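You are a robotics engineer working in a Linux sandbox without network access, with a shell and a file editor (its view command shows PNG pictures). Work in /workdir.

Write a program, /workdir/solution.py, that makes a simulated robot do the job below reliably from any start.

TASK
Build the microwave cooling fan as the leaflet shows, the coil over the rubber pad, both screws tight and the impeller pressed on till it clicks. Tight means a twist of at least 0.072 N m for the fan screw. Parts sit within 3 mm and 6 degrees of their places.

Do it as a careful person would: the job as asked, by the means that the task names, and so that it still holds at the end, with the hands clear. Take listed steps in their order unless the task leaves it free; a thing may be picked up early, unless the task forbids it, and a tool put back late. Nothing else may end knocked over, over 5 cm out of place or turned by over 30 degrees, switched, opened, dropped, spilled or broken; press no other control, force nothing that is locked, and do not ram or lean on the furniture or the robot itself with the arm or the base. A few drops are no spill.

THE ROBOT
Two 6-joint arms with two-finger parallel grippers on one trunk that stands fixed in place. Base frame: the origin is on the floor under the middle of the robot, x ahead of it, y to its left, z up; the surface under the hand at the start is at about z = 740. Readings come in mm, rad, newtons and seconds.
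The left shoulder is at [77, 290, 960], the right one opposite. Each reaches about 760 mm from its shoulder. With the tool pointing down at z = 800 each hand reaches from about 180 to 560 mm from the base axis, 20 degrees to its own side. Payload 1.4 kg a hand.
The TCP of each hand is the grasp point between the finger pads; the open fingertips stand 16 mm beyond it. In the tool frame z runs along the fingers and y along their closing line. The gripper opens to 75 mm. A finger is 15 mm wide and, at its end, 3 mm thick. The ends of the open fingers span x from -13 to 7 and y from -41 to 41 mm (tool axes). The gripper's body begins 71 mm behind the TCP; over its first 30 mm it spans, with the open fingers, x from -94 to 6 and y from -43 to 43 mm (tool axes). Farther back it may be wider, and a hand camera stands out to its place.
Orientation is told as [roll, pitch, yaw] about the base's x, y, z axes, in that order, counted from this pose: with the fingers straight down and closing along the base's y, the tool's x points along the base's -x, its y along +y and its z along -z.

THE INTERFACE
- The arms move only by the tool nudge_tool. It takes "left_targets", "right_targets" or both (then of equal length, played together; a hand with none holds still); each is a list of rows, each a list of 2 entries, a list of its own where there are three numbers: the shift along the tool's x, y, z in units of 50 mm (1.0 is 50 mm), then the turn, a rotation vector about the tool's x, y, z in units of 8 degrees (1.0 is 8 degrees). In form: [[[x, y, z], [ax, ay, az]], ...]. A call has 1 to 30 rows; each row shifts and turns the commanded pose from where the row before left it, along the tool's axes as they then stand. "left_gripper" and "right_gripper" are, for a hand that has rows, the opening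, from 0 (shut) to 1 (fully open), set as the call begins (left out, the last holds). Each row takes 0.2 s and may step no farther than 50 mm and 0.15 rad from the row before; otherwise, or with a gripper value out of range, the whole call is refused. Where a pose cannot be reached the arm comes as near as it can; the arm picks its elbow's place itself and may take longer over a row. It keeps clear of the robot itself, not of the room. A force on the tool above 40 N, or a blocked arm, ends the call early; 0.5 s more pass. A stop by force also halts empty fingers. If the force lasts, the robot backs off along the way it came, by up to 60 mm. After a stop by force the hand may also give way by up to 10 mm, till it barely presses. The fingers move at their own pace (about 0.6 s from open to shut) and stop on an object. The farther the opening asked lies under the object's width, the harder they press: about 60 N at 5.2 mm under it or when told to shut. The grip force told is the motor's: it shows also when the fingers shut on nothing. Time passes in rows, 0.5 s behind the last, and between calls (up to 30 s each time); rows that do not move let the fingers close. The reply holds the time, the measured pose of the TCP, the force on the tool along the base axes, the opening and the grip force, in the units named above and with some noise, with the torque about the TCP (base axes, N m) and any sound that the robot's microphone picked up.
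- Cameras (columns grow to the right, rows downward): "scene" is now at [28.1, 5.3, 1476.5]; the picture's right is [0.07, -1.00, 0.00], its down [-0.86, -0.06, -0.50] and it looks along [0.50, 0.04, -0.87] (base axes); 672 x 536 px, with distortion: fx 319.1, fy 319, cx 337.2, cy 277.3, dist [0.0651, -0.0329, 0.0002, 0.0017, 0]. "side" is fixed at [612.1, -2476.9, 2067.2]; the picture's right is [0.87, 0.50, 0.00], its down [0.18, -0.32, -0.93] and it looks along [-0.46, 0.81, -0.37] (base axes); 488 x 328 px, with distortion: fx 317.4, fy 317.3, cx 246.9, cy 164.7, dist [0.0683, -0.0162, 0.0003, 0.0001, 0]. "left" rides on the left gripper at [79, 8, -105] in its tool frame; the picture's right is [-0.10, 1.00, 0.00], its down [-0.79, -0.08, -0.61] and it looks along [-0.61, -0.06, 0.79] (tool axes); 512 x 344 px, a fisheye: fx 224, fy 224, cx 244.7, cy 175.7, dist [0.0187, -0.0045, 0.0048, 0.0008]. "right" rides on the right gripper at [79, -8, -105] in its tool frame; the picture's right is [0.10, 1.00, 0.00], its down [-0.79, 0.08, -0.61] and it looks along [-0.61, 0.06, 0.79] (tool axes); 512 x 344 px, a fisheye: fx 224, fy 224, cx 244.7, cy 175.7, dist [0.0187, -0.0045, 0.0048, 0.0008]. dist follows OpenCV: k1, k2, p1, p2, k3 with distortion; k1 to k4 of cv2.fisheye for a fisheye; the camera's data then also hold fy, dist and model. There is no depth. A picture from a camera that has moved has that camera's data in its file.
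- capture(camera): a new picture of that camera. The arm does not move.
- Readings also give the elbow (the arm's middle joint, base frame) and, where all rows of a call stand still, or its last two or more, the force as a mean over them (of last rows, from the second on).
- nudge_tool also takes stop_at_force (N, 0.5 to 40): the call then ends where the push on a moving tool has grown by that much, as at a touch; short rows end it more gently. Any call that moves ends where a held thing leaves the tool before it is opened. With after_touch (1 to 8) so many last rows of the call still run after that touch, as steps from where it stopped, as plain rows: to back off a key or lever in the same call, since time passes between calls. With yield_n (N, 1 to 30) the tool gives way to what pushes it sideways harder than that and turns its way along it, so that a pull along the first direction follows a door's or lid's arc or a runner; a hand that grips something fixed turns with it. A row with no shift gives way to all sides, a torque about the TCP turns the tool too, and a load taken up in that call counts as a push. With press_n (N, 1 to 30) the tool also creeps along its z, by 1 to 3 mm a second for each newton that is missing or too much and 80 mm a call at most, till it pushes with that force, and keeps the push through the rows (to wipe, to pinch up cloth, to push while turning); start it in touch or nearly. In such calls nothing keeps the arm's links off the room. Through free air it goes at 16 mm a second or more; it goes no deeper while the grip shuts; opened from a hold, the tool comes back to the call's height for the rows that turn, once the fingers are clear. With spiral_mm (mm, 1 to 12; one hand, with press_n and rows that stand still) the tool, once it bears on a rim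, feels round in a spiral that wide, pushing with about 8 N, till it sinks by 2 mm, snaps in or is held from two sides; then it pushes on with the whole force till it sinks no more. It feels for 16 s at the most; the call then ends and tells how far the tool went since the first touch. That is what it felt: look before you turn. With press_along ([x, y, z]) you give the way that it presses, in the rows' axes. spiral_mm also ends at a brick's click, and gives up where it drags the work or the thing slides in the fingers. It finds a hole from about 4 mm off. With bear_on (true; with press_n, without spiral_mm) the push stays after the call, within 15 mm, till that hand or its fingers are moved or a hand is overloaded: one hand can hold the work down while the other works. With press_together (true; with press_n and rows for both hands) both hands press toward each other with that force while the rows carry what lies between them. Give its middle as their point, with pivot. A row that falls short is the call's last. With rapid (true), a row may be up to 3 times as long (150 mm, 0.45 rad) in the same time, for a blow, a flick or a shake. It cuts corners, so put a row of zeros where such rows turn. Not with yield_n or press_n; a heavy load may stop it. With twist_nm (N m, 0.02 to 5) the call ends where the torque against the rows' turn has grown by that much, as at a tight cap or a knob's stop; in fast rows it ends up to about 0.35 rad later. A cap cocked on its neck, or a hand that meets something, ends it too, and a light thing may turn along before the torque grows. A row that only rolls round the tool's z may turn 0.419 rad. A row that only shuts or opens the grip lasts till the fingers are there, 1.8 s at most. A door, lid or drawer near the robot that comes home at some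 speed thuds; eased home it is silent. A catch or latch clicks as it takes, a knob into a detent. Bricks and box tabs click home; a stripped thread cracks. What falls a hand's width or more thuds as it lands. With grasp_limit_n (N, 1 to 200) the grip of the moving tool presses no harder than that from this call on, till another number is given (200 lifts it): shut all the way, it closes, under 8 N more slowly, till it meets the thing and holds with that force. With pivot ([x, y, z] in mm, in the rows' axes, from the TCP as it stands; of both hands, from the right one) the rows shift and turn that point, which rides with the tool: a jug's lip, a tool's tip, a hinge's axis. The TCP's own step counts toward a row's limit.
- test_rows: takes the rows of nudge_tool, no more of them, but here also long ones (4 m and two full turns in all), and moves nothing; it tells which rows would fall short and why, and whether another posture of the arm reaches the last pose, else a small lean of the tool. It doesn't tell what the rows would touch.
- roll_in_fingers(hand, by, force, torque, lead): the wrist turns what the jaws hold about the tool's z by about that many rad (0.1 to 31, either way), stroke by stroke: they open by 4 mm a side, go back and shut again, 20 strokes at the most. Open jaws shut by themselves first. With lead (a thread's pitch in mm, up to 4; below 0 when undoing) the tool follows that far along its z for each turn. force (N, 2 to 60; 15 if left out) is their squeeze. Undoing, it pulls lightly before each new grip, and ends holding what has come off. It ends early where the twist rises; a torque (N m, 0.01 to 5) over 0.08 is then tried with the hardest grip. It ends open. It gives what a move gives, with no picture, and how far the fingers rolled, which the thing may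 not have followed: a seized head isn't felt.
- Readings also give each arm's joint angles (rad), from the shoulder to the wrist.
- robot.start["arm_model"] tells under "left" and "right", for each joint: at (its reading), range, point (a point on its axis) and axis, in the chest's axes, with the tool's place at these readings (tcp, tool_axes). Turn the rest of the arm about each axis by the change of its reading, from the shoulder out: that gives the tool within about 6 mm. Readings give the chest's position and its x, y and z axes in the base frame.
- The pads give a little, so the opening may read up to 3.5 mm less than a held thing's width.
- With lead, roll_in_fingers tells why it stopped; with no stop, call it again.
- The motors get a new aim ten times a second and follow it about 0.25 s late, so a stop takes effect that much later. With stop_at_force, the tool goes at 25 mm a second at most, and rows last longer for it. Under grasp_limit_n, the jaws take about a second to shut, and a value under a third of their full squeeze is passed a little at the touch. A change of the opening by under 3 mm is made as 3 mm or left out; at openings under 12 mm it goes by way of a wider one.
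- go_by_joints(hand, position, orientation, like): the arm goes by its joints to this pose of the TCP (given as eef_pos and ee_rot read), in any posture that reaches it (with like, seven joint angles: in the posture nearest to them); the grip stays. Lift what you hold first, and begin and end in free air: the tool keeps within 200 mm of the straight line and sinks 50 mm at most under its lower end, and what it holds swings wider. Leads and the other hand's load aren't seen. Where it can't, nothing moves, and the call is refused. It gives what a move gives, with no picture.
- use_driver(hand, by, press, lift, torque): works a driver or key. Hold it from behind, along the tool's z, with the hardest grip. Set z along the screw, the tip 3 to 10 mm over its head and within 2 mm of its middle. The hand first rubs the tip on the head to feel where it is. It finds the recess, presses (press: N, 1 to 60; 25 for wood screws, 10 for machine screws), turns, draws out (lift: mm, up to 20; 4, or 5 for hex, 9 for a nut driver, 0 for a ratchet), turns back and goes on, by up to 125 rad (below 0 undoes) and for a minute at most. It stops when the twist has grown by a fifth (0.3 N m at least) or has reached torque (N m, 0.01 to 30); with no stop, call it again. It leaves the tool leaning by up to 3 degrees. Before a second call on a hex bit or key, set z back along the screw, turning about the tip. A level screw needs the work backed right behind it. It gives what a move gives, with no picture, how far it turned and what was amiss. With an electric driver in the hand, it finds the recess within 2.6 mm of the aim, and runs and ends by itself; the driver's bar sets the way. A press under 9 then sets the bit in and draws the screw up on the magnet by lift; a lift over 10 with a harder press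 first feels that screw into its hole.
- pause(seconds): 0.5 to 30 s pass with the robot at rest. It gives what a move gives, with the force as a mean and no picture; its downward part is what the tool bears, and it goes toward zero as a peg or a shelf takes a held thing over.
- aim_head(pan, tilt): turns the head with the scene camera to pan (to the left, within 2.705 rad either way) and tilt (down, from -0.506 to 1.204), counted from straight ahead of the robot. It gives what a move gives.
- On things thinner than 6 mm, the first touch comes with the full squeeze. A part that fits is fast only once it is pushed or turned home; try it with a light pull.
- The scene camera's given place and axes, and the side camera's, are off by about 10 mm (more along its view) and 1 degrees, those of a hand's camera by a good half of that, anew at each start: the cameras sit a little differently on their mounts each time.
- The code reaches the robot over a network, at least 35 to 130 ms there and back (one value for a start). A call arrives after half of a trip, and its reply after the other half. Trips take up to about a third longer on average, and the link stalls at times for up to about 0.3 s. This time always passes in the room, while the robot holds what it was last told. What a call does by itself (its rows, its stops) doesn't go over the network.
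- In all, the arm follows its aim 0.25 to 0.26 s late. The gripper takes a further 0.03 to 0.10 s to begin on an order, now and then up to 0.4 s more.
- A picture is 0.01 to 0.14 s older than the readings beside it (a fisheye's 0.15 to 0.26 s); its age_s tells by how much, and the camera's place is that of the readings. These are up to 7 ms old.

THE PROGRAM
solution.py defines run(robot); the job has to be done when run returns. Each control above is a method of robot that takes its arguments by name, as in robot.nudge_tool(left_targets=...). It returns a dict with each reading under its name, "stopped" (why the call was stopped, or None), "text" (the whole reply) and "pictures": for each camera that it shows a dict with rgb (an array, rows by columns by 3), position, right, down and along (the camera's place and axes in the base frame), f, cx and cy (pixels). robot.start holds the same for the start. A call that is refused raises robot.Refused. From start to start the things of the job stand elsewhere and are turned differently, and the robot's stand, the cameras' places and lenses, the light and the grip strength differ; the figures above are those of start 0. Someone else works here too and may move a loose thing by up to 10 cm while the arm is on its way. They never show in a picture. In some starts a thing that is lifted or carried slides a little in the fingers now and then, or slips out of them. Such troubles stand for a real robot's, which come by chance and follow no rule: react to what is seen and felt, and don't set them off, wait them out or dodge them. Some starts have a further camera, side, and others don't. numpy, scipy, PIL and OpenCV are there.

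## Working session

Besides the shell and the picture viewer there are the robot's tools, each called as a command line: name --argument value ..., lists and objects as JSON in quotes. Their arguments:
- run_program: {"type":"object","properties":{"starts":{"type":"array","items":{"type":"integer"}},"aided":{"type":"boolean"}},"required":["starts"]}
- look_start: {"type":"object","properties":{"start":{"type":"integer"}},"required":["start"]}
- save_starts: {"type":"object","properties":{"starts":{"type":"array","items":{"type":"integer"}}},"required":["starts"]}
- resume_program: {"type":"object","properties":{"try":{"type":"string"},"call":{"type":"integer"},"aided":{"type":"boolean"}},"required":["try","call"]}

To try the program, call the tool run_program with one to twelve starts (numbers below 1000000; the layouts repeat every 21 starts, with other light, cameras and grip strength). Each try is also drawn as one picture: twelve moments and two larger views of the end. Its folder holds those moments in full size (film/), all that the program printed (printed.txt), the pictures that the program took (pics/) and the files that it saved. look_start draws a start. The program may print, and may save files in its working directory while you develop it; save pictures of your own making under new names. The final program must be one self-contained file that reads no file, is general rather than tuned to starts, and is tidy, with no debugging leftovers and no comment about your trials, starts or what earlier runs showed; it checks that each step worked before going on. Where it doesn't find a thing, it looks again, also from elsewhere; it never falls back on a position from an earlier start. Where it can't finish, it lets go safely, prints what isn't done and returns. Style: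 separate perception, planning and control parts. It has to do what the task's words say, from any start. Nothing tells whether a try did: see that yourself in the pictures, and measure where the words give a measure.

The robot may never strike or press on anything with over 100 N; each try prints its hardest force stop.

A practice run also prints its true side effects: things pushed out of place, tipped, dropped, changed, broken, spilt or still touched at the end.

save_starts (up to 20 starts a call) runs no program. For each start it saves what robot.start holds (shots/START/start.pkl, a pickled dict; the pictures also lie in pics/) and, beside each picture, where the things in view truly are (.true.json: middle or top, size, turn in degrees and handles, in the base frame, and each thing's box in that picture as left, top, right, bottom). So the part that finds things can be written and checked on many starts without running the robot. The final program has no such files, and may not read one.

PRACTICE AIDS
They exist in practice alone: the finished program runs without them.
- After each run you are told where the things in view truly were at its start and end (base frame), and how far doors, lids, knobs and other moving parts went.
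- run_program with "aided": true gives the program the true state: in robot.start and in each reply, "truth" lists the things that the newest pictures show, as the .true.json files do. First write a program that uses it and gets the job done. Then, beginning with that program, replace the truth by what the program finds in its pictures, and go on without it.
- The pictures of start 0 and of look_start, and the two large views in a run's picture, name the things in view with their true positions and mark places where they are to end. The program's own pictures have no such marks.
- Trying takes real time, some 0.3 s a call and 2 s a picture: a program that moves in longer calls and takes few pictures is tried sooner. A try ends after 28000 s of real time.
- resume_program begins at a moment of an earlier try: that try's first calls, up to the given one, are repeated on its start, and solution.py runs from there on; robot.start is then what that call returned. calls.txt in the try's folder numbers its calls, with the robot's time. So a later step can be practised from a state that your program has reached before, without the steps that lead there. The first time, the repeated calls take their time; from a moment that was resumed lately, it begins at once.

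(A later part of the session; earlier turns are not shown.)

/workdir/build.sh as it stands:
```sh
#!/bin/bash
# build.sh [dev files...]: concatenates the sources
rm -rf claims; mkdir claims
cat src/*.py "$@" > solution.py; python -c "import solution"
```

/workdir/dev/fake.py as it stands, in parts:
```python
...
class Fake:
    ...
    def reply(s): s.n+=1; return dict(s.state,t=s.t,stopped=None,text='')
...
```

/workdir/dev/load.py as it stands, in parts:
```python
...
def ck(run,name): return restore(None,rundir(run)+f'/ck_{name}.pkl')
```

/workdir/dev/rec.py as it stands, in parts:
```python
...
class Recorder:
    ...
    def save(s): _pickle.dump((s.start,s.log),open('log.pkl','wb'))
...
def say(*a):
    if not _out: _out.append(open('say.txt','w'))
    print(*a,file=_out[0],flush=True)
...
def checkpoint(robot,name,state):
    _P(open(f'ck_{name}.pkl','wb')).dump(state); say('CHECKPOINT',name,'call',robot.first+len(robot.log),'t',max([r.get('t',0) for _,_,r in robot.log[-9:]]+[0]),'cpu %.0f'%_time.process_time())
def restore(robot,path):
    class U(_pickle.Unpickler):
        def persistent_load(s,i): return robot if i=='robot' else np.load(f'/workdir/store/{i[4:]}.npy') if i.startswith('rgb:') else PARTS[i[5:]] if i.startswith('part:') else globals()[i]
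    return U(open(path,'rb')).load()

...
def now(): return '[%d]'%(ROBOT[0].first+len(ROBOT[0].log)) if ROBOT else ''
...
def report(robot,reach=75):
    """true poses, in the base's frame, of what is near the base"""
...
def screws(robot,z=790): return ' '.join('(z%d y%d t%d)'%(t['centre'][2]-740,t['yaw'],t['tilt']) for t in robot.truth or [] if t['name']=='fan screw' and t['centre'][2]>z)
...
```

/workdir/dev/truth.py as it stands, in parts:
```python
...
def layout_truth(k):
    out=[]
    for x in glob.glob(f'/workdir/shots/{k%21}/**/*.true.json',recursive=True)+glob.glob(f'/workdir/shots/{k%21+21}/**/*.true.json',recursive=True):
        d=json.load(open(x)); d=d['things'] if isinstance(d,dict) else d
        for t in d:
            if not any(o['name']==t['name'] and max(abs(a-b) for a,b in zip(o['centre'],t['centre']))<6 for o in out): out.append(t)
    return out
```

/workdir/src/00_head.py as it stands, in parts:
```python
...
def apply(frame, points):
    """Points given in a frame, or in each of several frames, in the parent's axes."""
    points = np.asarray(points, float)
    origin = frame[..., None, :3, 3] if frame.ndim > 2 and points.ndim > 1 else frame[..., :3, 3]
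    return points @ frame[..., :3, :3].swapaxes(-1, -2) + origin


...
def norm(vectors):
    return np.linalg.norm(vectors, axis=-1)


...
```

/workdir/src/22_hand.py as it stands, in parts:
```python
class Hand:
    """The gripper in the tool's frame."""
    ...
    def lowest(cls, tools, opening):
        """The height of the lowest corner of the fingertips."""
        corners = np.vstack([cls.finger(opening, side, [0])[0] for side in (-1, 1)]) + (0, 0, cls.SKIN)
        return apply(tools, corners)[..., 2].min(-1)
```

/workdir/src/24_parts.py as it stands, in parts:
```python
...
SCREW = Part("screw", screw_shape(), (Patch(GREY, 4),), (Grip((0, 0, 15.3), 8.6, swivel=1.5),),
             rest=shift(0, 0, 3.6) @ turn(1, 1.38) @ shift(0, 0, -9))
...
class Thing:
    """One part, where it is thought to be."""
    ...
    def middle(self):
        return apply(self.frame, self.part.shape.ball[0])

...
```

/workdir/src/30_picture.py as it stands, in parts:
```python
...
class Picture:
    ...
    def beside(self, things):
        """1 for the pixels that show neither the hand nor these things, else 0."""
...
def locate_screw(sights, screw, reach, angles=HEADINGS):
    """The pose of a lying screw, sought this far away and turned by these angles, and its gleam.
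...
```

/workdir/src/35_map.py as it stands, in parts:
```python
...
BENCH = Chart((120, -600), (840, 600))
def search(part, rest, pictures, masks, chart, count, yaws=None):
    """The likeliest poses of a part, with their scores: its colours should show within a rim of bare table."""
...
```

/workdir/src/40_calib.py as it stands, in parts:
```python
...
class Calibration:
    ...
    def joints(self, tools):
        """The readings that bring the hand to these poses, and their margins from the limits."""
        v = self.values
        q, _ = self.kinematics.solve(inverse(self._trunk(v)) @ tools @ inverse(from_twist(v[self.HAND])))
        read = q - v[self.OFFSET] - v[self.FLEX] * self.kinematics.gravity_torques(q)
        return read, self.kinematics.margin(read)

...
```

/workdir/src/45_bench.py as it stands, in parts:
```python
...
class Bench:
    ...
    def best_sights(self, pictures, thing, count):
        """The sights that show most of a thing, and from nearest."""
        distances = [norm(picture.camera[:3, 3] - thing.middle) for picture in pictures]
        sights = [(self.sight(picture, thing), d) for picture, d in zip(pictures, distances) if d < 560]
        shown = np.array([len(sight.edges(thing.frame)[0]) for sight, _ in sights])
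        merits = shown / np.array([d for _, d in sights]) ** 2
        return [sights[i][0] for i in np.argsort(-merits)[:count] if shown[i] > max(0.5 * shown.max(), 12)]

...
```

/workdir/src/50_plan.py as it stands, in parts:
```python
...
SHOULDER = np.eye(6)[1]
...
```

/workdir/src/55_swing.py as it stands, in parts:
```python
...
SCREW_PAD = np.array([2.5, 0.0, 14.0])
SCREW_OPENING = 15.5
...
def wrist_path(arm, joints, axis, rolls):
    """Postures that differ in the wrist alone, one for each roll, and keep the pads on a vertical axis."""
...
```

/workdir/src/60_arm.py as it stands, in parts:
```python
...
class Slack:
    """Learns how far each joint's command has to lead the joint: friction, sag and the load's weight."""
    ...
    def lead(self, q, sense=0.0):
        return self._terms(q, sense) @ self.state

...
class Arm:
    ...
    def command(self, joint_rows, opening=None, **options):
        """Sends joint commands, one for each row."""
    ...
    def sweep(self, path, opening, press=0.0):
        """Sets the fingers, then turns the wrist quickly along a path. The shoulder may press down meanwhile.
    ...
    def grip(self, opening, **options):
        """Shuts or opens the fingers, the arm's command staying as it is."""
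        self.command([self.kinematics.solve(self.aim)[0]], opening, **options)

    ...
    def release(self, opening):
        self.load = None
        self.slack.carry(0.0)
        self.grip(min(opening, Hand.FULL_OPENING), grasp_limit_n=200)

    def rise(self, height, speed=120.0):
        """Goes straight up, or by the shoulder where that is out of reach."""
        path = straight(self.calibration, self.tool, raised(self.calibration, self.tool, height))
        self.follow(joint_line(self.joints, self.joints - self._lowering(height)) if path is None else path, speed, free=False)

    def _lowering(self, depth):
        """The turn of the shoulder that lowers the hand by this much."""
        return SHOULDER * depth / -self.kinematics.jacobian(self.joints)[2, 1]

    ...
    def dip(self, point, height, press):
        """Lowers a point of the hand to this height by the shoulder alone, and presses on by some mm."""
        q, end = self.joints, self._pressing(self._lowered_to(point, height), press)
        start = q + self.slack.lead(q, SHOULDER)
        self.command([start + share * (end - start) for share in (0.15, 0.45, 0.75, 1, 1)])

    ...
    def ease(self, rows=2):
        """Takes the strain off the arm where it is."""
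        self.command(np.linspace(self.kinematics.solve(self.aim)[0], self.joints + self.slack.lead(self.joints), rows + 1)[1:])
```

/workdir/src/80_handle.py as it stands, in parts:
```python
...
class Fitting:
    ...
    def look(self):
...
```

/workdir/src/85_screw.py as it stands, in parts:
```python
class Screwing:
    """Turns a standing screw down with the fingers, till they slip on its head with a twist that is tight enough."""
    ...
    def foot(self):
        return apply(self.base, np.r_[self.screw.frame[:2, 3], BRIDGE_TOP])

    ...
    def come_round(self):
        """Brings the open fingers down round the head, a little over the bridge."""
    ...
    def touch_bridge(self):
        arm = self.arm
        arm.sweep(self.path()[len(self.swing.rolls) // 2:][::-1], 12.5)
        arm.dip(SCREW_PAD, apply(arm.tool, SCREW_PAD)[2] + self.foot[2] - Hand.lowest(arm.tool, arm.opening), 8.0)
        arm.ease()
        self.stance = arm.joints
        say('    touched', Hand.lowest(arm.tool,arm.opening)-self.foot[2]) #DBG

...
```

```bash
cd /workdir; d=$(ls -d runs/022* | tail -1); grep -v '^  ~' $d/say.txt | sed 's/  */ /g' | cut -c1-150 | head -130; cut -c1-330 /tmp/p12.txt
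```

```text
[269] SWING right [-0.75 0.65] [0. 0. 2.8 2.75 0.85]
 land [275] [-3.36 2.97 -0.53]
 land [277] [-3.13 4.03 0.06]
 land [279] [-4.23 2.78 -2.29]
 touched 0.14580737720200432
LIMIT None 15.1 0.0
[286] cmd 0.012 got 0.008 lag [-2. -3. 4.] tw 0.034 M [0.05, 0.06, 0.08] pad [-2.5 -3. 4.8] 15.1 0N (z71 y65 t0)
[287] cmd 0.024 got 0.020 lag [-3. -5. 4.] tw 0.024 M [0.02, 0.05, 0.03] pad [-2.3 -3.3 4.9] 15.1 0N (z71 y65 t0)
[288] cmd 0.036 got 0.035 lag [-3. -8. 1.] tw -0.008 M [0.02, 0.07, 0.06] pad [-2.1 -3.6 5. ] 15.1 0N (z71 y65 t0)
[289] cmd 0.048 got 0.045 lag [ 3. -6. 3.] tw 0.015 M [-0.02, 0.08, 0.06] pad [-0.9 -2.5 5. ] 15.1 0N (z71 y65 t0)
[290] cmd 0.060 got 0.055 lag [ 2. -6. 5.] tw 0.032 M [0.06, -0.01, 0.06] pad [-0.8 -2.6 5. ] 15.1 0N (z71 y65 t0)
[291] cmd 0.072 got 0.070 lag [ 2. -4. 2.] tw 0.015 M [0.04, 0.05, 0.04] pad [-1.2 -2.1 5. ] 15.1 0N (z71 y65 t0)
[292] cmd 0.084 got 0.086 lag [ 1. -7. -2.] tw -0.035 M [0.03, 0.1, 0.1] pad [-1.2 -2.5 5.1] 15.1 0N (z71 y65 t0)
[293] cmd 0.096 got 0.091 lag [ 0. -7. 5.] tw 0.032 M [0.02, 0.09, 0.06] pad [-1.2 -2.8 5.3] 15.1 0N (z71 y65 t0)
[294] cmd 0.108 got 0.105 lag [-0. -6. 3.] tw 0.015 M [0.01, 0.04, 0.02] pad [-1.4 -2.5 5.2] 15.1 0N (z71 y65 t0)
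 touched 0.4233484321604237
LIMIT 15 7.6 32.7
[303] cmd 0.012 got 0.006 lag [-2. 0. 6.] tw 0.064 M [0.05, 0.02, 0.1] pad [ 0.2 -0.7 4.9] 7.6 32N (z71 y65 t0)
[304] cmd 0.024 got 0.018 lag [-3. -0. 6.] tw 0.065 M [-0.04, 0.15, 0.1] pad [ 0.3 -0.8 5. ] 7.6 32N (z71 y64 t0)
[305] cmd 0.036 got 0.032 lag [-2. -3. 4.] tw 0.032 M [0.04, 0.03, 0.12] pad [ 0.2 -0.8 5. ] 7.6 32N (z71 y63 t0)
[306] cmd 0.048 got 0.047 lag [-3. -6. 1.] tw -0.000 M [0.04, 0.06, 0.06] pad [ 0.2 -0.7 5. ] 7.6 32N (z71 y62 t0)
[307] cmd 0.060 got 0.053 lag [-3. -5. 7.] tw 0.054 M [0.05, 0.03, 0.1] pad [ 0.2 -0.7 5.1] 7.6 32N (z71 y62 t0)
[308] cmd 0.072 got 0.067 lag [-2. -6. 5.] tw 0.030 M [-0.09, 0.12, 0.12] pad [ 0.3 -0.6 5.2] 7.6 33N (z71 y61 t0)
[309] cmd 0.084 got 0.080 lag [ -3. -10. 4.] tw 0.013 M [0.02, 0.12, 0.1] pad [ 0.3 -0.7 5.2] 7.6 32N (z71 y61 t0)
[310] cmd 0.096 got 0.093 lag [-2. -9. 3.] tw 0.010 M [-0.06, 0.03, 0.08] pad [ 0.2 -0.5 5.2] 7.6 32N (z71 y60 t0)
[311] cmd 0.108 got 0.105 lag [ -2. -10. 3.] tw 0.003 M [-0.01, 0.05, 0.09] pad [ 0.2 -0.6 5.2] 7.6 32N (z71 y59 t0)
[312] cmd 0.120 got 0.116 lag [ -2. -10. 4.] tw 0.013 M [-0.04, 0.15, 0.09] pad [ 0.2 -0.7 5.2] 7.6 33N (z71 y59 t0)
[313] cmd 0.132 got 0.127 lag [ -2. -11. 5.] tw 0.023 M [0.05, 0.05, 0.1] pad [ 0.4 -0.7 5.2] 7.6 33N (z71 y58 t0)
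[314] cmd 0.144 got 0.138 lag [ -3. -11. 6.] tw 0.031 M [0.01, 0.09, 0.11] pad [ 0.3 -0.8 5.2] 7.6 32N (z71 y58 t0)
[315] cmd 0.156 got 0.149 lag [ -2. -11. 7.] tw 0.048 M [-0.1, 0.16, 0.1] pad [ 0.3 -0.6 5.2] 7.6 33N (z71 y57 t0)
[316] cmd 0.168 got 0.159 lag [ -2. -11. 9.] tw 0.059 M [0.05, 0.14, 0.1] pad [ 0.3 -0.7 5.3] 7.6 32N (z71 y56 t0)
[317] cmd 0.180 got 0.169 lag [ -3. -10. 11.] tw 0.088 M [0.06, 0.11, 0.1] pad [ 0.2 -0.7 5.2] 7.6 32N (z71 y56 t0)
[318] cmd 0.192 got 0.182 lag [ -3. -11. 10.] tw 0.072 M [0.03, 0.05, 0.08] pad [ 0.3 -0.6 5.2] 7.6 33N (z71 y55 t0)
[319] cmd 0.204 got 0.193 lag [ -3. -10. 11.] tw 0.085 M [-0.05, 0.16, 0.09] pad [ 0.3 -0.7 5.2] 7.6 33N (z71 y55 t0)
[320] cmd 0.216 got 0.203 lag [ -3. -10. 13.] tw 0.110 M [0.03, 0.02, 0.12] pad [ 0.2 -0.8 5.3] 7.6 32N (z71 y54 t0)
[321] cmd 0.228 got 0.221 lag [ -4. -12. 7.] tw 0.044 M [0.0, 0.1, 0.13] pad [ 0.4 -0.7 5.2] 7.6 32N (z71 y53 t0)
[322] cmd 0.240 got 0.231 lag [ -3. -13. 9.] tw 0.064 M [0.06, 0.06, 0.1] pad [ 0.3 -0.9 5.3] 7.6 32N (z71 y53 t0)
[323] cmd 0.252 got 0.241 lag [ -4. -12. 11.] tw 0.087 M [-0.05, 0.11, 0.13] pad [ 0.4 -0.8 5.2] 7.6 33N (z71 y52 t0)
[324] cmd 0.264 got 0.250 lag [ -5. -11. 14.] tw 0.110 M [0.03, 0.06, 0.09] pad [ 0.5 -0.7 5.2] 7.6 33N (z71 y52 t0)
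[325] cmd 0.276 got 0.264 lag [ -5. -12. 12.] tw 0.089 M [0.04, 0.04, 0.11] pad [ 0.3 -1. 5.3] 7.6 32N (z71 y51 t0)
[326] cmd 0.288 got 0.274 lag [ -5. -11. 14.] tw 0.115 M [0.06, -0.02, 0.12] pad [ 0.3 -0.9 5.3] 7.6 32N (z71 y51 t0)
[327] cmd 0.300 got 0.289 lag [ -5. -11. 11.] tw 0.083 M [0.09, 0.01, 0.11] pad [ 0.3 -0.7 5.1] 7.6 32N (z71 y50 t0)
[328] cmd 0.312 got 0.299 lag [ -5. -13. 13.] tw 0.095 M [-0.07, 0.08, 0.1] pad [ 0.2 -0.8 5.2] 7.6 32N (z71 y50 t0)
[329] cmd 0.324 got 0.314 lag [ -4. -13. 10.] tw 0.070 M [0.01, 0.09, 0.14] pad [ 0.2 -0.8 5.3] 7.6 32N (z71 y49 t0)
[330] cmd 0.336 got 0.322 lag [ -5. -12. 14.] tw 0.114 M [0.02, -0.05, 0.14] pad [ 0.3 -0.8 5.1] 7.6 32N (z71 y49 t0)
[331] cmd 0.348 got 0.337 lag [ -5. -13. 11.] tw 0.081 M [0.01, 0.03, 0.12] pad [ 0. -0.9 5.3] 7.6 32N (z71 y48 t0)
[332] cmd 0.360 got 0.350 lag [ -5. -14. 10.] tw 0.071 M [0.04, 0.01, 0.16] pad [ 0.2 -0.9 5.2] 7.6 32N (z71 y48 t0)
[333] cmd 0.372 got 0.360 lag [ -5. -14. 12.] tw 0.091 M [-0.07, 0.09, 0.14] pad [ 0.3 -1. 5.3] 7.6 32N (z71 y48 t0)
[334] cmd 0.384 got 0.370 lag [ -5. -12. 14.] tw 0.114 M [0.05, 0.0, 0.11] pad [ 0.1 -0.8 5.2] 7.6 32N (z71 y47 t0)
[335] cmd 0.396 got 0.385 lag [ -5. -14. 11.] tw 0.073 M [0.0, 0.09, 0.14] pad [ 0.2 -0.9 5.3] 7.6 33N (z71 y47 t0)
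 touched 0.5900586604674345
LIMIT 200 7.3 57.6
[344] cmd 0.012 got 0.002 lag [-2. 0. 10.] tw 0.098 M [-0.09, 0.18, 0.13] pad [-0.5 -1.6 4.9] 7.3 58N (z71 y47 t0)
[345] cmd 0.024 got 0.012 lag [-3. 1. 12.] tw 0.120 M [0.18, 0.02, 0.18] pad [-0.5 -1.7 4.8] 7.3 58N (z71 y46 t0)
[346] cmd 0.036 got 0.023 lag [-3. 0. 13.] tw 0.134 M [0.12, 0.03, 0.14] pad [-0.4 -1.8 4.9] 7.3 58N (z71 y46 t0)
[347] cmd 0.048 got 0.033 lag [-3. -0. 15.] tw 0.150 M [0.1, 0.04, 0.18] pad [-0.5 -1.8 4.8] 7.3 58N (z71 y45 t0)
[348] cmd 0.060 got 0.049 lag [-3. -3. 11.] tw 0.102 M [-0.04, 0.17, 0.12] pad [-0.5 -1.8 4.8] 7.3 58N (z71 y44 t0)
[349] cmd 0.072 got 0.060 lag [-2. -4. 12.] tw 0.106 M [0.02, 0.11, 0.12] pad [-0.5 -1.6 4.8] 7.3 58N (z71 y44 t0)
[350] cmd 0.084 got 0.073 lag [-3. -5. 11.] tw 0.099 M [-0.1, 0.11, 0.18] pad [-0.6 -1.6 4.9] 7.3 58N (z71 y43 t0)
[351] cmd 0.096 got 0.082 lag [-4. -4. 14.] tw 0.132 M [-0.09, 0.11, 0.14] pad [-0.4 -1.5 4.9] 7.3 58N (z71 y43 t0)
[352] cmd 0.108 got 0.094 lag [-3. -4. 14.] tw 0.129 M [-0.17, 0.2, 0.13] pad [-0.5 -1.6 4.9] 7.3 58N (z71 y42 t0)
[353] cmd 0.120 got 0.106 lag [-4. -4. 14.] tw 0.134 M [-0.05, 0.07, 0.11] pad [-0.5 -1.6 4.9] 7.3 58N (z71 y42 t0)
[354] cmd 0.132 got 0.119 lag [-4. -6. 13.] tw 0.122 M [-0.02, 0.08, 0.18] pad [-0.4 -1.7 4.9] 7.3 58N (z71 y41 t0)
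[355] cmd 0.144 got 0.132 lag [-3. -6. 12.] tw 0.102 M [0.05, 0.18, 0.21] pad [-0.5 -1.7 5. ] 7.3 58N (z71 y41 t0)
[356] cmd 0.156 got 0.142 lag [-4. -6. 14.] tw 0.123 M [0.01, 0.09, 0.19] pad [-0.4 -1.7 5. ] 7.3 58N (z71 y40 t0)
[357] cmd 0.168 got 0.155 lag [-4. -5. 13.] tw 0.122 M [-0.11, 0.21, 0.13] pad [-0.5 -1.6 5. ] 7.3 58N (z71 y40 t0)
[358] cmd 0.180 got 0.166 lag [-4. -5. 14.] tw 0.129 M [0.07, 0.1, 0.21] pad [-0.5 -1.6 4.9] 7.3 58N (z71 y40 t0)
[359] cmd 0.192 got 0.178 lag [-4. -5. 14.] tw 0.129 M [0.04, -0.04, 0.14] pad [-0.5 -1.6 4.9] 7.3 58N (z71 y39 t0)
[360] cmd 0.204 got 0.191 lag [-4. -7. 13.] tw 0.118 M [-0.09, 0.18, 0.15] pad [-0.5 -1.6 4.9] 7.3 58N (z71 y39 t0)
[361] cmd 0.216 got 0.204 lag [-4. -6. 12.] tw 0.106 M [0.12, 0.02, 0.14] pad [-0.6 -1.6 5. ] 7.3 58N (z71 y38 t0)
[362] cmd 0.228 got 0.216 lag [-4. -7. 12.] tw 0.105 M [-0.08, 0.2, 0.19] pad [-0.5 -1.6 4.9] 7.3 58N (z71 y38 t0)
[363] cmd 0.240 got 0.237 lag [-4. -8. 3.] tw 0.010 M [-0.1, 0.31, 0.09] pad [-0.6 -1.4 4.9] 7.3 58N (z71 y38 t0)
[364] cmd 0.252 got 0.247 lag [-4. -9. 5.] tw 0.034 M [-0.05, 0.24, 0.03] pad [-0.5 -1.6 5. ] 7.3 58N (z71 y38 t0)
[365] cmd 0.264 got 0.261 lag [-4. -9. 3.] tw 0.006 M [-0.1, 0.25, 0.04] pad [-0.4 -1.5 5. ] 7.3 58N (z71 y38 t0)
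[366] cmd 0.276 got 0.273 lag [-4. -9. 3.] tw 0.011 M [0.21, -0.02, 0.07] pad [-0.5 -1.5 5.1] 7.3 58N (z71 y38 t0)
[367] cmd 0.288 got 0.281 lag [-4. -8. 7.] tw 0.052 M [-0.07, 0.13, 0.12] pad [-0.4 -1.4 5.1] 7.6 58N (z71 y38 t0)
[368] cmd 0.300 got 0.286 lag [-4. -6. 14.] tw 0.130 M [0.06, 0.0, 0.14] pad [-0.4 -1.5 5.1] 7.6 58N (z71 y38 t0)
[369] cmd 0.312 got 0.297 lag [-4. -6. 15.] tw 0.132 M [-0.03, 0.18, 0.13] pad [-0.3 -1.4 5.1] 7.6 58N (z71 y37 t0)
[370] cmd 0.324 got 0.311 lag [-3. -6. 13.] tw 0.120 M [-0.03, 0.19, 0.12] pad [-0.4 -1.5 4.9] 7.6 58N (z71 y37 t0)
[371] cmd 0.336 got 0.323 lag [-3. -8. 13.] tw 0.108 M [-0.01, 0.16, 0.14] pad [-0.3 -1.5 5. ] 7.6 58N (z71 y37 t0)
[372] cmd 0.348 got 0.337 lag [-3. -8. 11.] tw 0.088 M [-0.04, 0.18, 0.17] pad [-0.2 -1.5 5. ] 7.6 58N (z71 y37 t0)
[373] cmd 0.360 got 0.347 lag [-3. -8. 13.] tw 0.109 M [0.04, -0.01, 0.12] pad [-0.3 -1.5 5. ] 7.6 58N (z71 y36 t0)
[374] cmd 0.372 got 0.357 lag [-3. -8. 15.] tw 0.131 M [-0.02, 0.18, 0.18] pad [ 0. -1.5 4.9] 7.6 58N (z71 y36 t0)
[375] cmd 0.384 got 0.370 lag [-3. -8. 14.] tw 0.125 M [0.07, 0.03, 0.12] pad [-0.1 -1.4 4.9] 7.6 58N (z71 y36 t0)
[376] cmd 0.396 got 0.382 lag [-3. -7. 14.] tw 0.126 M [0.08, 0.02, 0.18] pad [-0.1 -1.3 5. ] 7.6 58N (z71 y35 t0)
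 touched 0.2806444552771836
LIMIT 200 7.3 58.2
[385] cmd 0.012 got 0.003 lag [-1. -1. 9.] tw 0.085 M [0.14, -0.02, 0.11] pad [ 0.1 -0.4 6.4] 7.3 58N (z71 y35 t0)
[386] cmd 0.024 got 0.013 lag [-2. -3. 11.] tw 0.109 M [0.03, 0.07, 0.14] pad [ 0.4 -0.4 6.3] 7.3 58N (z71 y35 t0)
[387] cmd 0.036 got 0.026 lag [-3. -3. 10.] tw 0.089 M [-0.14, 0.12, 0.14] pad [ 0.3 -0.5 6.3] 7.3 58N (z71 y35 t0)
[388] cmd 0.048 got 0.034 lag [-4. -2. 14.] tw 0.134 M [0.17, -0.05, 0.13] pad [ 0.3 -0.6 6.4] 7.3 58N (z71 y35 t0)
 >> [389] nudge_tool stopped in row 1 (right hand): the held thing left the tool; the commanded pose is now the measured one
 stop the right arm was stopped: stopped in row 1 (right hand): the held thing left the tool; the commanded pose is now the measured one
 touched 0.2189788405407853
CHECKPOINT end call 397 t 768.2 cpu 4
019_start1 2 T(s0.55 q0.00 e-0.02) T(s0.49 q0.00 e0.90) f(s0.38 q0.00) f(s0.37 q0.00) f(s0.37 q0.00) *f(s0.35 q0.46) f(s0.34 q0.39)
019_start13 1 *f(s0.73 q0.55) T(s0.47 q0.00 e-0.59) f(s0.41 q0.00) f(s0.38 q0.00) f(s0.37 q0.38) f(s0.37 q0.00) f(s0.37 q0.28)
019_start3 1 *f(s0.60 q0.60) T(s0.47 q0.00 e0.01) f(s0.42 q0.00) f(s0.40 q0.00) f(s0.38 q0.00) f(s0.35 q0.00) *f(s0.35 q0.41)
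019_start5 2 T(s0.50 q0.00 e1.08) *f(s0.48 q0.47) T(s0.48 q0.00 e-0.02) f(s0.46 q0.00) f(s0.43 q0.00) f(s0.38 q0.00) f(s0.37 q0.00)
019_start8 0 *f(s0.62 q0.59) f(s0.58 q0.00) f(s0.35 q0.37) f(s0.34 q0.00) f(s0.32 q0.38) f(s0.32 q0.30) f(s0.30 q0.00)
019_start9 0 *f(s0.63 q0.69) f(s0.52 q0.00) f(s0.45 q0.00) f(s0.45 q0.00) f(s0.44 q0.00) *f(s0.36 q0.41) f(s0.35 q0.28)
020_start1 2 *T(s0.59 q0.68 e0.02) T(s0.48 q0.00 e0.90) f(s0.36 q0.00) f(s0.35 q0.00) f(s0.34 q0.41) f(s0.34 q0.00) *f(s0.34 q0.42)
020_start3 1 *f(s0.60 q0.59) T(s0.49 q0.00 e-0.58) f(s0.44 q0.00) f(s0.38 q0.00) f(s0.37 q0.00) f(s0.36 q0.35) f(s0.35 q0.00)
020_start5 2 *T(s0.49 q0.53 e-0.54) T(s0.43 q0.00 e1.04) f(s0.41 q0.00) f(s0.38 q0.00) f(s0.36 q0.37) f(s0.36 q0.00) f(s0.33 q0.00)
020_start7 2 T(s0.51 q0.00 e-0.70) T(s0.51 q0.00 e1.04) *f(s0.35 q0.45) f(s0.33 q0.00) f(s0.32 q0.37) T(s0.32 q0.00 e0.33) f(s0.30 q0.00)
020_start8 0 f(s0.61 q0.00) f(s0.56 q0.00) f(s0.34 q0.30) *f(s0.34 q0.46) f(s0.33 q0.36) f(s0.29 q0.00) f(s0.29 q0.00)
020_start9 0 f(s0.55 q0.00) f(s0.52 q0.00) f(s0.44 q0.00) f(s0.44 q0.00) f(s0.41 q0.00) f(s0.39 q0.00) f(s0.36 q0.29)
021_start1 2 T(s0.55 q0.00 e-0.47) T(s0.55 q0.00 e0.90) f(s0.38 q0.00) f(s0.37 q0.38) f(s0.37 q0.00) f(s0.35 q0.00) f(s0.34 q0.00)
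021_start10 1 T(s0.67 q0.00 e0.97) f(s0.56 q0.00) f(s0.54 q0.00) f(s0.53 q0.00) f(s0.52 q0.00) f(s0.51 q0.00) f(s0.42 q0.00)
021_start3 1 *f(s0.64 q0.60) T(s0.50 q0.00 e-0.10) f(s0.42 q0.00) f(s0.41 q0.00) f(s0.40 q0.00) f(s0.39 q0.00) *f(s0.35 q0.44)
021_start5 2 T(s0.50 q0.00 e0.96) T(s0.46 q0.00 e-0.42) f(s0.38 q0.00) f(s0.37 q0.00) f(s0.35 q0.38) f(s0.34 q0.00) f(s0.33 q0.00)
021_start7 2 *T(s0.56 q0.65 e0.17) T(s0.53 q0.00 e1.09) f(s0.35 q0.00) *f(s0.34 q0.46) T(s0.34 q0.00 e0.34) f(s0.33 q0.00) f(s0.32 q0.37)
016_start0 0 *f(s0.68 q0.61) f(s0.48 q0.00) f(s0.34 q0.41) *f(s0.32 q0.49) f(s0.29 q0.45) f(s0.26 q0.00) f(s0.25 q0.00)
016_start2 1 *T(s0.61 q0.61 e-0.12) *f(s0.42 q0.48) f(s0.40 q0.00) f(s0.38 q0.00) f(s0.35 q0.44) f(s0.31 q0.36) f(s0.30 q0.44)
016_start4 1 T(s0.56 q0.00 e0.05) f(s0.53 q0.00) f(s0.36 q0.00) f(s0.36 q0.33) f(s0.32 q0.00) f(s0.32 q0.00) f(s0.32 q0.00)
016_start6 2 *T(s0.60 q0.62 e0.95) T(s0.50 q0.00 e1.06) f(s0.45 q0.00) f(s0.34 q0.00) f(s0.33 q0.47) f(s0.33 q0.33) *f(s0.32 q0.49)
016_start10 1 *T(s0.67 q0.66 e0.97) *f(s0.63 q0.66) f(s0.39 q0.00) f(s0.37 q0.00) T(s0.33 q0.00 e1.05) f(s0.32 q0.00) f(s0.30 q0.47)
```

```bash
cd /workdir && python - <<'EOF'
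import pickle
s,l=pickle.load(open('runs/022_start1/log.pkl','rb'))
for i in (119,120): print(l[i][2]['text'][:700].replace('\n',' | ')); print()
EOF
cat > dev/r4.py <<'EOF'
def run(robot):
    robot=Recorder(robot); ROBOT.append(robot); robot.first=269
    crew=restore(robot,'/workdir/runs/021_start1/ck_end.pkl')
    try:
        s=Screwing(crew,crew.bench.built[-1]); arm=s.arm
        for a in crew.arms: a.reply=robot.start
        arm.release(18); arm.rise(42)
        s.come_round(); s.touch_bridge(); s.look()
        for size,press in ((0.1,6),(0.1,6),(0.2,6),(0.2,0),(0.4,6),(0.4,6)):
            path=s.path(); 
            s.arm.sweep(path[path[:, 5] < arm.joints[5] - 0.04][::-1][:6], SCREW_OPENING)
            if press: arm.dip(SCREW_PAD, apply(arm.tool, SCREW_PAD)[2] + s.foot[2] - Hand.lowest(arm.tool, arm.opening), 8.0)
            say('low %.1f'%(Hand.lowest(arm.tool,arm.opening)-s.foot[2]))
            arm.grip(0,grasp_limit_n=200)
            r0=arm.joints[5]; rolls=r0+np.arange(0,5.1)*size
            fine=wrist_path(arm,arm.joints,apply(arm.tool,SCREW_PAD),rolls); way=np.sign(fine[-1]-fine[0])
            say('SIZE',size,press,arm.opening,arm.squeeze,'low %.1f'%(Hand.lowest(arm.tool,arm.opening)-s.foot[2]))
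            for q in fine[1:(6 if size<.15 else 4 if size<.3 else 3)]:
                c=q+arm.slack.lead(q,way+SHOULDER*bool(press))+arm._lowering(press/2)
                try: arm.command([c],rapid=True)
                except Failed as e: say('  stop',arm.opening,screws(robot)); break
                w=fine[-1]-fine[0]
                say(now(),'cmd %.3f got %.3f'%(q[5]-r0,arm.joints[5]-r0),'tw %.3f'%((Slack.STIFFNESS*(q-arm.joints)*w)[3:].sum()/w[5]),'M',arm.reply[arm.side+'_moment'][2],'pad',(apply(arm.tool,SCREW_PAD)-s.foot).round(1),'%.1f %.0fN'%(arm.opening,arm.squeeze),screws(robot))
            arm.ease(); arm.release(SCREW_OPENING)
            s.touch_bridge()
        arm.release(18); arm.rise(42); s.look()
    except Failed as e: say('FAILED',e); report(robot)
    finally: checkpoint(robot,'end',crew); robot.save()
EOF
./build.sh dev/rec.py dev/r4.py
```

```text
t: 757.3 | left_eef_pos: [261.9, 474.1, 947.2] | left_ee_rot: [-0.009, -0.025, 0.402] | left_ft_force: [-0.8, 0.1, 0.5] | left_moment: [-0.01, 0.03, 0.0] | left_gripper_width: 15.7 | left_gripper_force: 0.0 | left_joint angles: [-0.677, 0.127, 0.0, 1.817, 1.176, 1.555, -0.274] | left_elbow: [102.0, 332.9, 1221.9] | right_eef_pos: [465.3, -10.6, 841.1] | right_ee_rot: [-0.028, -0.235, 1.037] | right_ft_force: [-0.3, 0.4, 0.0] | right_moment: [-0.01, 0.01, -0.01] | right_gripper_width: 0.0 | right_gripper_force: 44.4 | right_joint angles: [0.632, 0.937, 0.0, 0.997, 0.979, 1.504, -0.393] | right_elbow: [248.0, -162.0, 1115.8] | right joints allow a turn about the tool's z of: [2.443, -1.571] | chest position: [-0.1, -0.0, 959.9] | 

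t: 758.4 | left_eef_pos: [261.9, 474.1, 947.2] | left_ee_rot: [-0.009, -0.025, 0.402] | left_ft_force: [-1.5, -0.2, -0.3] | left_moment: [0.02, 0.01, 0.01] | left_gripper_width: 15.7 | left_gripper_force: 0.1 | left_joint angles: [-0.677, 0.127, 0.0, 1.817, 1.176, 1.555, -0.274] | left_elbow: [102.0, 332.9, 1221.9] | right_eef_pos: [464.9, -10.1, 841.3] | right_ee_rot: [-0.028, -0.235, 1.039] | right_ft_force: [3.5, 2.7, 0.4] | right_moment: [0.01, 0.02, 0.03] | right_gripper_width: 0.0 | right_gripper_force: 44.8 | right_joint angles: [0.634, 0.937, 0.0, 0.998, 0.979, 1.504, -0.394] | right_elbow: [248.0, -162.0, 1115.8] | right joints allow a turn about the tool's z of: [2.443, -1.571] | chest position: [-0.1, -0.0, 959.9] | c
```

resume_program --try "021_start1" --call 269 --aided true

```text
start 1: the program ran to its end; ended at 741 s after 83 calls; force stops 0; side effects: none; picture: runs/023_start1/film.png
truly, at the start (base frame, mm): fan base middle [462.0, -37.0, 776.0], turned -91.0 degrees; rubber grommet middle [271.0, -81.0, 745.0], turned -16.0 degrees; brass spacer middle [360.0, -179.0, 745.0], turned -62.0 degrees; brass spacer middle [370.0, 218.0, 745.0], turned 91.0 degrees; rubber grommet middle [249.0, -10.0, 745.0], turned -174.0 degrees; brass spacer middle [370.0, 108.0, 745.0], turned 52.0 degrees; brass spacer middle [272.0, 249.0, 745.0], turned 45.0 degrees; flat bearing bridge middle [350.0, 290.0, 744.0], turned -164.0 degrees; fan rotor middle [305.0, 163.0, 781.0], turned 53.0 degrees; fan stator middle [338.0, -3.0, 754.0], turned 166.0 degrees; blue bearing bridge middle [231.0, 125.0, 746.0], turned -88.0 degrees; thrust collar middle [333.0, -88.0, 745.0], turned -10.0 degrees; fan impeller middle [523.0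, -188.0, 753.0], turned 81.0 degrees; fan screw middle [369.0, -134.0, 744.0], turned -176.0 degrees; fan screw middle [428.0, -185.0, 744.0], turned 96.0 degrees; stator rest middle [446.0, 260.0, 745.0], turned -90.0 degrees
truly, at the end (base frame, mm): fan base middle [462.0, -37.0, 776.0], turned -91.0 degrees; rubber grommet middle [271.0, -81.0, 745.0], turned -16.0 degrees; brass spacer middle [370.0, 218.0, 745.0], turned 91.0 degrees; rubber grommet middle [249.0, -10.0, 745.0], turned -174.0 degrees; brass spacer middle [367.0, 114.0, 745.0], turned 53.0 degrees; brass spacer middle [272.0, 249.0, 745.0], turned 45.0 degrees; flat bearing bridge middle [350.0, 290.0, 744.0], turned -164.0 degrees; fan rotor middle [305.0, 163.0, 781.0], turned 53.0 degrees; fan stator middle [338.0, -3.0, 754.0], turned 166.0 degrees; blue bearing bridge middle [459.0, -37.0, 814.0], turned -91.0 degrees; thrust collar middle [333.0, -88.0, 745.0], turned -10.0 degrees; fan impeller middle [523.0, -188.0, 753.0], turned 81.0 degrees; fan screw middle [369.0, -134.0, 744.0], turned -176.0 degrees; fan screw middle [460.0, -14.0, 811.0], turned 31.0 degrees; rotor block middle [502.0, 140.0, 749.0], turned -90.0 degrees; fan screw block middle [392.0, -250.0, 748.0], turned -90.0 degrees
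```

```bash
cd /workdir; d=$(ls -d runs/023* | tail -1); grep -v '^  ~' $d/say.txt | sed 's/  */ /g' | cut -c1-150 | head -130
```

```text
[269] SWING right [-0.75 0.65] [0. 0. 2.8 2.75 0.85]
 land [275] [-2.92 2.58 0.7 ]
 land [277] [-3.72 4.01 1.07]
 land [279] [-3.84 2.33 -0.54]
 touched 0.7568978236720341
low 0.7
SIZE 0.1 6 7.3 57.5 low 0.8
[288] cmd 0.100 got 0.078 tw 0.227 M 0.09 pad [-0.6 -2. 4.7] 7.3 58N (z71 y60 t0)
[289] cmd 0.200 got 0.179 tw 0.211 M 0.11 pad [-0.5 -2.2 4.7] 7.6 58N (z71 y55 t0)
[290] cmd 0.300 got 0.277 tw 0.241 M 0.13 pad [-0.7 -2.1 4.7] 7.6 58N (z71 y49 t0)
[291] cmd 0.400 got 0.370 tw 0.305 M 0.16 pad [-0.6 -2.2 4.6] 7.6 58N (z71 y45 t0)
[292] cmd 0.500 got 0.469 tw 0.321 M 0.19 pad [-0.7 -2.2 4.5] 7.6 58N (z71 y41 t0)
 touched 0.2833711537120962
low 0.8
SIZE 0.1 6 7.6 57.9 low 1.0
[301] cmd 0.100 got 0.070 tw 0.321 M 0.16 pad [1.2 2.7 4.8] 7.3 58N (z71 y41 t0)
[302] cmd 0.200 got 0.180 tw 0.197 M 0.19 pad [2.3 2.6 4.9] 6.5 58N (z71 y39 t0)
[303] cmd 0.300 got 0.273 tw 0.271 M 0.23 pad [2.7 2.3 5. ] 6.5 58N (z71 y34 t0)
[304] cmd 0.400 got 0.360 tw 0.397 M 0.27 pad [3. 2.2 5.1] 6.5 58N (z71 y30 t0)
[305] cmd 0.500 got 0.460 tw 0.389 M 0.24 pad [3.6 2.3 5.2] 6.5 58N (z71 y28 t0)
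 touched 0.49449987953198615
low 0.2
SIZE 0.2 6 3.2 57.6 low 0.5
 >> [314] nudge_tool stopped in row 1 (right hand): the held thing left the tool; the commanded pose is now the measured one
 stop 0.0 (z71 y31 t0)
 touched 0.01718828449349985
low -0.3
SIZE 0.2 0 0.0 44.2 low 0.5
[322] cmd 0.200 got 0.168 tw 0.339 M 0.06 pad [-2.1 6.9 4.7] 0.0 44N (z71 y31 t0)
[323] cmd 0.400 got 0.370 tw 0.307 M 0.07 pad [-1.3 7.2 4.7] 0.0 44N (z71 y31 t0)
[324] cmd 0.600 got 0.568 tw 0.326 M 0.06 pad [0.2 7.9 5.5] 0.0 44N (z71 y31 t0)
 touched 0.05043036929316713
low -0.2
SIZE 0.4 6 0.0 43.5 low 0.2
[333] cmd 0.400 got 0.330 tw 0.711 M 0.05 pad [-9.6 6.1 3.7] 0.0 44N (z71 y31 t0)
[334] cmd 0.800 got 0.733 tw 0.682 M 0.07 pad [-10.5 5.8 3. ] 0.0 44N (z70 y31 t0)
 touched -1.1811808015499992
low -1.2
SIZE 0.4 6 0.0 43.9 low 0.1
[343] cmd 0.400 got 0.368 tw 0.309 M 0.07 pad [-14.4 -0.3 2.2] 0.0 44N (z70 y31 t0)
[344] cmd 0.800 got 0.735 tw 0.658 M 0.05 pad [-15.2 -0.1 1.8] 0.0 44N (z70 y31 t0)
 touched -3.1600888226482766
CHECKPOINT end call 352 t 740.9 cpu 2
```

```bash
cd /workdir && cat dev/truth.py dev/load.py; cat > dev/p12.py <<'EOF'
exec(open('/workdir/dev/load.py').read()); exec(open('/workdir/dev/truth.py').read())
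import pickle
def screws_true(k):
    T=[np.array(t['centre']) for t in layout_truth(k) if t['name']=='fan screw']
    for r in sorted(glob.glob(f'runs/0[12]?_start{k}/log.pkl')):
        if r[5:8]<'016' or r[5:8]>'021': continue
        try: s,l=pickle.load(open(r,'rb'))
        except Exception: continue
        for _,_,x in l[:72]:
            for t in x.get('truth') or []:
                if t['name']=='fan screw' and all(norm(t['centre']-c)>8 for c in T): T.append(np.array(t['centre']))
    return T
def crews():
    for r in sorted(glob.glob('runs/0[12][901]_start*/ck_0.pkl')):
        r=r[:-9]
        if r[5:8] not in ('019','020','021'): continue
        c=ck(r[5:],'0'); yield r[5:],c.bench,c.pictures
    for k in (0,2,4,6,10):
        arms,b,T=ck(f'016_start{k}','bench'); A,P,_=ck(f'016_start{k}','survey')
        for p in P: p.arm=arms[p.arm.side]; p._values=None
        yield f'016_start{k}',b,P
for name,b,P in crews():
    k=int(name.split('start')[1]); b.loose=[t for t in b.loose if t.part is not SCREW]
    T=screws_true(k); off=np.array([t['centre'] for t in layout_truth(k) if t['name']=='fan base'][0][:2])-b.base.frame[:2,3]
    out=[]; masks=[p.beside(b.things) for p in P]
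    for score,frame in search(SCREW,SCREW.rest,P,masks,BENCH,8):
        th=Thing(SCREW,frame); S=b.best_sights(P,th,4)
        d=min(norm(th.middle[:2]+off-t[:2]) for t in T) if T else 99
        sh=[locate_screw([s],th,5)[1] for s in S]
        out.append('%s%.2f[%s]'%('T' if d<15 else 'f',score,' '.join('%.0f'%x for x in sh)))
    print(name,len(T),*out,flush=True)
EOF
timeout 570 python dev/p12.py 2>&1 | cut -c1-220
```

```text
import json,glob
def layout_truth(k):
    out=[]
    for x in glob.glob(f'/workdir/shots/{k%21}/**/*.true.json',recursive=True)+glob.glob(f'/workdir/shots/{k%21+21}/**/*.true.json',recursive=True):
        d=json.load(open(x)); d=d['things'] if isinstance(d,dict) else d
        for t in d:
            if not any(o['name']==t['name'] and max(abs(a-b) for a,b in zip(o['centre'],t['centre']))<6 for o in out): out.append(t)
    return out
import runpy,sys
exec(open('/workdir/solution.py').read())
if 'Recorder' not in globals(): exec(open('/workdir/dev/rec.py').read())
exec(open('/workdir/dev/tools.py').read())
def rundir(run): return f'/workdir/runs/{run}' if _os.path.isdir(f'/workdir/runs/{run}') else glob.glob(f'/workdir/runs/{run}*')[0]
def runlog(run): return pickle.load(open(rundir(run)+'/log.pkl','rb'))
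def ck(run,name): return restore(None,rundir(run)+f'/ck_{name}.pkl')
019_start1 2 T0.55[12 9 -4 9] T0.49[0 7 8 5] f0.38[-59 -21 -14 -20] f0.37[-64 -23 -16 -24] f0.37[-48 -19 -7 -15] f0.35[35 32 48 -0] f0.34[31 25 32 28] f0.32[-1 10 -10 2]
019_start13 2 f0.73[42 39 37 6] T0.47[7 19 16 2] f0.41[-18 -19 -19] f0.38[-23 -25 -25] f0.37[13 45 45 49] f0.37[-23 -21 -24] f0.37[29 -9] f0.34[-14 -20 0 -30]
019_start3 2 T0.60[9 15 43 35] T0.47[27 9 7 -1] f0.42[-15 -27 -21 -24] f0.40[-98 -30 -24 -27] f0.38[-88 -30 -23 -25] f0.35[-120 -33 -26 0] f0.35[45 59 43 -8] f0.34[26 25 41 39]
019_start5 2 T0.50[-4 -8 -8 13] f0.48[28 -10 52 56] T0.48[20 7 22 2] f0.46[-78 -12 -13 -68] f0.43[8 -24 9 -21] f0.38[-20 -26 -17 -29] f0.37[-30 -31 -22 -20] f0.37[-62 55 41]
019_start8 2 T0.62[12 3 35 22] T0.58[14 3 1 -3] f0.35[12 14 14 32] f0.34[-26 -23 -24] f0.32[44 46 6 -38] f0.32[38 19 47 -117] f0.30[-140 -131 -136 -139] f0.30[-141 -137 -137 -143]
019_start9 2 T0.63[9 11 21 11] T0.52[20 18 -1 11] f0.45[-20 -17 -22 -10] f0.45[-21 -18 -20 -7] f0.44[-15 -6 -17 3] f0.36[22 38 17 -2] f0.35[44 44 -2 39] T0.33[6 14 4 5]
020_start1 2 T0.59[16 12 22 12] T0.48[-5 10 2 8] f0.36[-54 -22 -14 27] f0.35[-84 -19 -14 -20] f0.34[32 48 51 26] f0.34[-60 -18 -15 -18] f0.34[32 28 -0 45] f0.32[1 12 -4 6]
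020_start3 2 T0.60[11 14 32 30] T0.49[21 5 5 6] f0.44[-91 -24 -21 -24] f0.38[-107 -32 -24 -8] f0.37[-16 -30 -22 -26] f0.36[55 44 -10 42] f0.35[-102 -19 -17 -24] f0.34[23 28 37 32]
020_start5 2 T0.49[11 21 22 16] T0.43[-19 -2 -8 8] f0.41[-51 -35 -61 -13] f0.38[-99 -22 -38 -82] f0.36[45 44 19 40] f0.36[-35 -19 -73 7] f0.33[29 -18 -30 -12] f0.33[-72 -94 -35 -2]
020_start7 2 T0.51[12 5 3 -9] T0.51[15 13 11 -2] f0.35[32 40 42 21] f0.33[-84 -25 -26 -33] f0.32[19 20 21 37] f0.32[7 2 -3 0] f0.30[-114 -26 -28 -34] f0.28[-135 -24 -25 -29]
020_start8 2 T0.61[5 9 23 22] T0.56[12 2 5 8] f0.34[20 17 27 29] f0.34[63 -36 -48 23] f0.33[48 47 -3 -46] f0.29[65 66 65 -74] f0.29[-22 -22 -24] f0.27[-22 -20 -21]
020_start9 2 T0.55[4 13 24 9] T0.52[20 -5 2 11] f0.44[-24 -19 -21 -12] f0.44[-18 -13 -14 -10] f0.41[-17 -12 -13 -10] f0.39[-20 -7 -111 -15] f0.36[43 47 -0 45] f0.35[30 20 -7 34]
021_start1 2 T0.55[8 5 8 19] T0.55[12 8 6 9] f0.38[-30 -17 -14 -59] f0.37[37 54 54 20] f0.37[-92 -23 -15 -23] f0.35[-75 -19 -14 -18] f0.34[24 29 -13 -0] f0.34[-87 -16 -12 19]
021_start10 2 T0.67[21 16 -4 10] T0.56[24 27 -3 -10] f0.54[-60 -60 -16 -55] f0.53[-78 -44 -13 -15] f0.52[-92 -109 -15 -14] f0.51[-71 -94 -14 -13] f0.42[-104 -44 -104 28] f0.34[33 35 33 47]
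021_start3 2 T0.64[21 8 38 32] T0.50[34 3 9 1] f0.42[-78 -32 -24 -26] f0.41[-71 -24 -19 -23] f0.40[-21 -22 -17 -24] f0.39[-119 -32 -25 -9] f0.35[50 60 38 -1] f0.34[27 23 37 -2]
021_start5 2 T0.50[-8 6 -4 -2] T0.46[8 5 8 15] f0.38[-35 -72 -18 -27] f0.37[-67 -16 -34 -29] f0.35[39 41 31 37] f0.34[-103 -23 -32 -15] f0.33[-34 -30 -64 -26] f0.31[-28]
021_start7 2 T0.56[11 21 15 7] T0.53[15 21 -14 -2] f0.35[-114 -24 -26 -32] f0.34[28 46 42 38] f0.34[7 1 4 5] f0.33[-111 -27 -20 -32] f0.32[18 18 20 39] f0.32[-97 23 -127 38]
016_start0 0 f0.68[37 29 30 24] f0.48[2 9 2 5] f0.34[50 42 49 7] f0.32[29 18 11 39] f0.29[-118 73 71 73] f0.26[-10 -3 -7 -6] f0.25[-28 -19 -16 -11] f0.25[-3 -14 -24 -22]
016_start2 1 T0.61[37 36 17 8] f0.42[59 21 36 -14] f0.40[-4 -12 -13 -16] f0.38[-67 -61 -93 -88] f0.35[-55 62 40 61] f0.31[24 -19 49 31] f0.30[40 39 -21 -9] f0.27[-59 -20 -40 -36]
016_start4 2 T0.56[2 18 2 23] T0.53[2 6 9 7] f0.36[-141 72 20] f0.36[42 56 43 41] f0.32[-13 -36] f0.32[-140 -143 -123 -115] T0.32[4 0 1 5] f0.31[46 34 12 37]
016_start6 2 T0.60[30 21 35 19] T0.50[18 7 15 1] f0.45[-26 -97 -121 -119] f0.34[-51 -113 -105 -23] f0.33[57 61 57 58] f0.33[-5 -117 61 20] f0.32[46 -35 38 45] f0.32[64 60 67 61]
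016_start10 2 T0.67[5 36 -3] T0.63[25 26 15 11] f0.39[-6 -19 -13 -20] f0.37[-7 -9 -11 -23] T0.33[8 2 -7 -7] f0.32[-8 -9 -14 -25] f0.30[39 13 39 -41] T0.27[2 -28 -9 -8]
```

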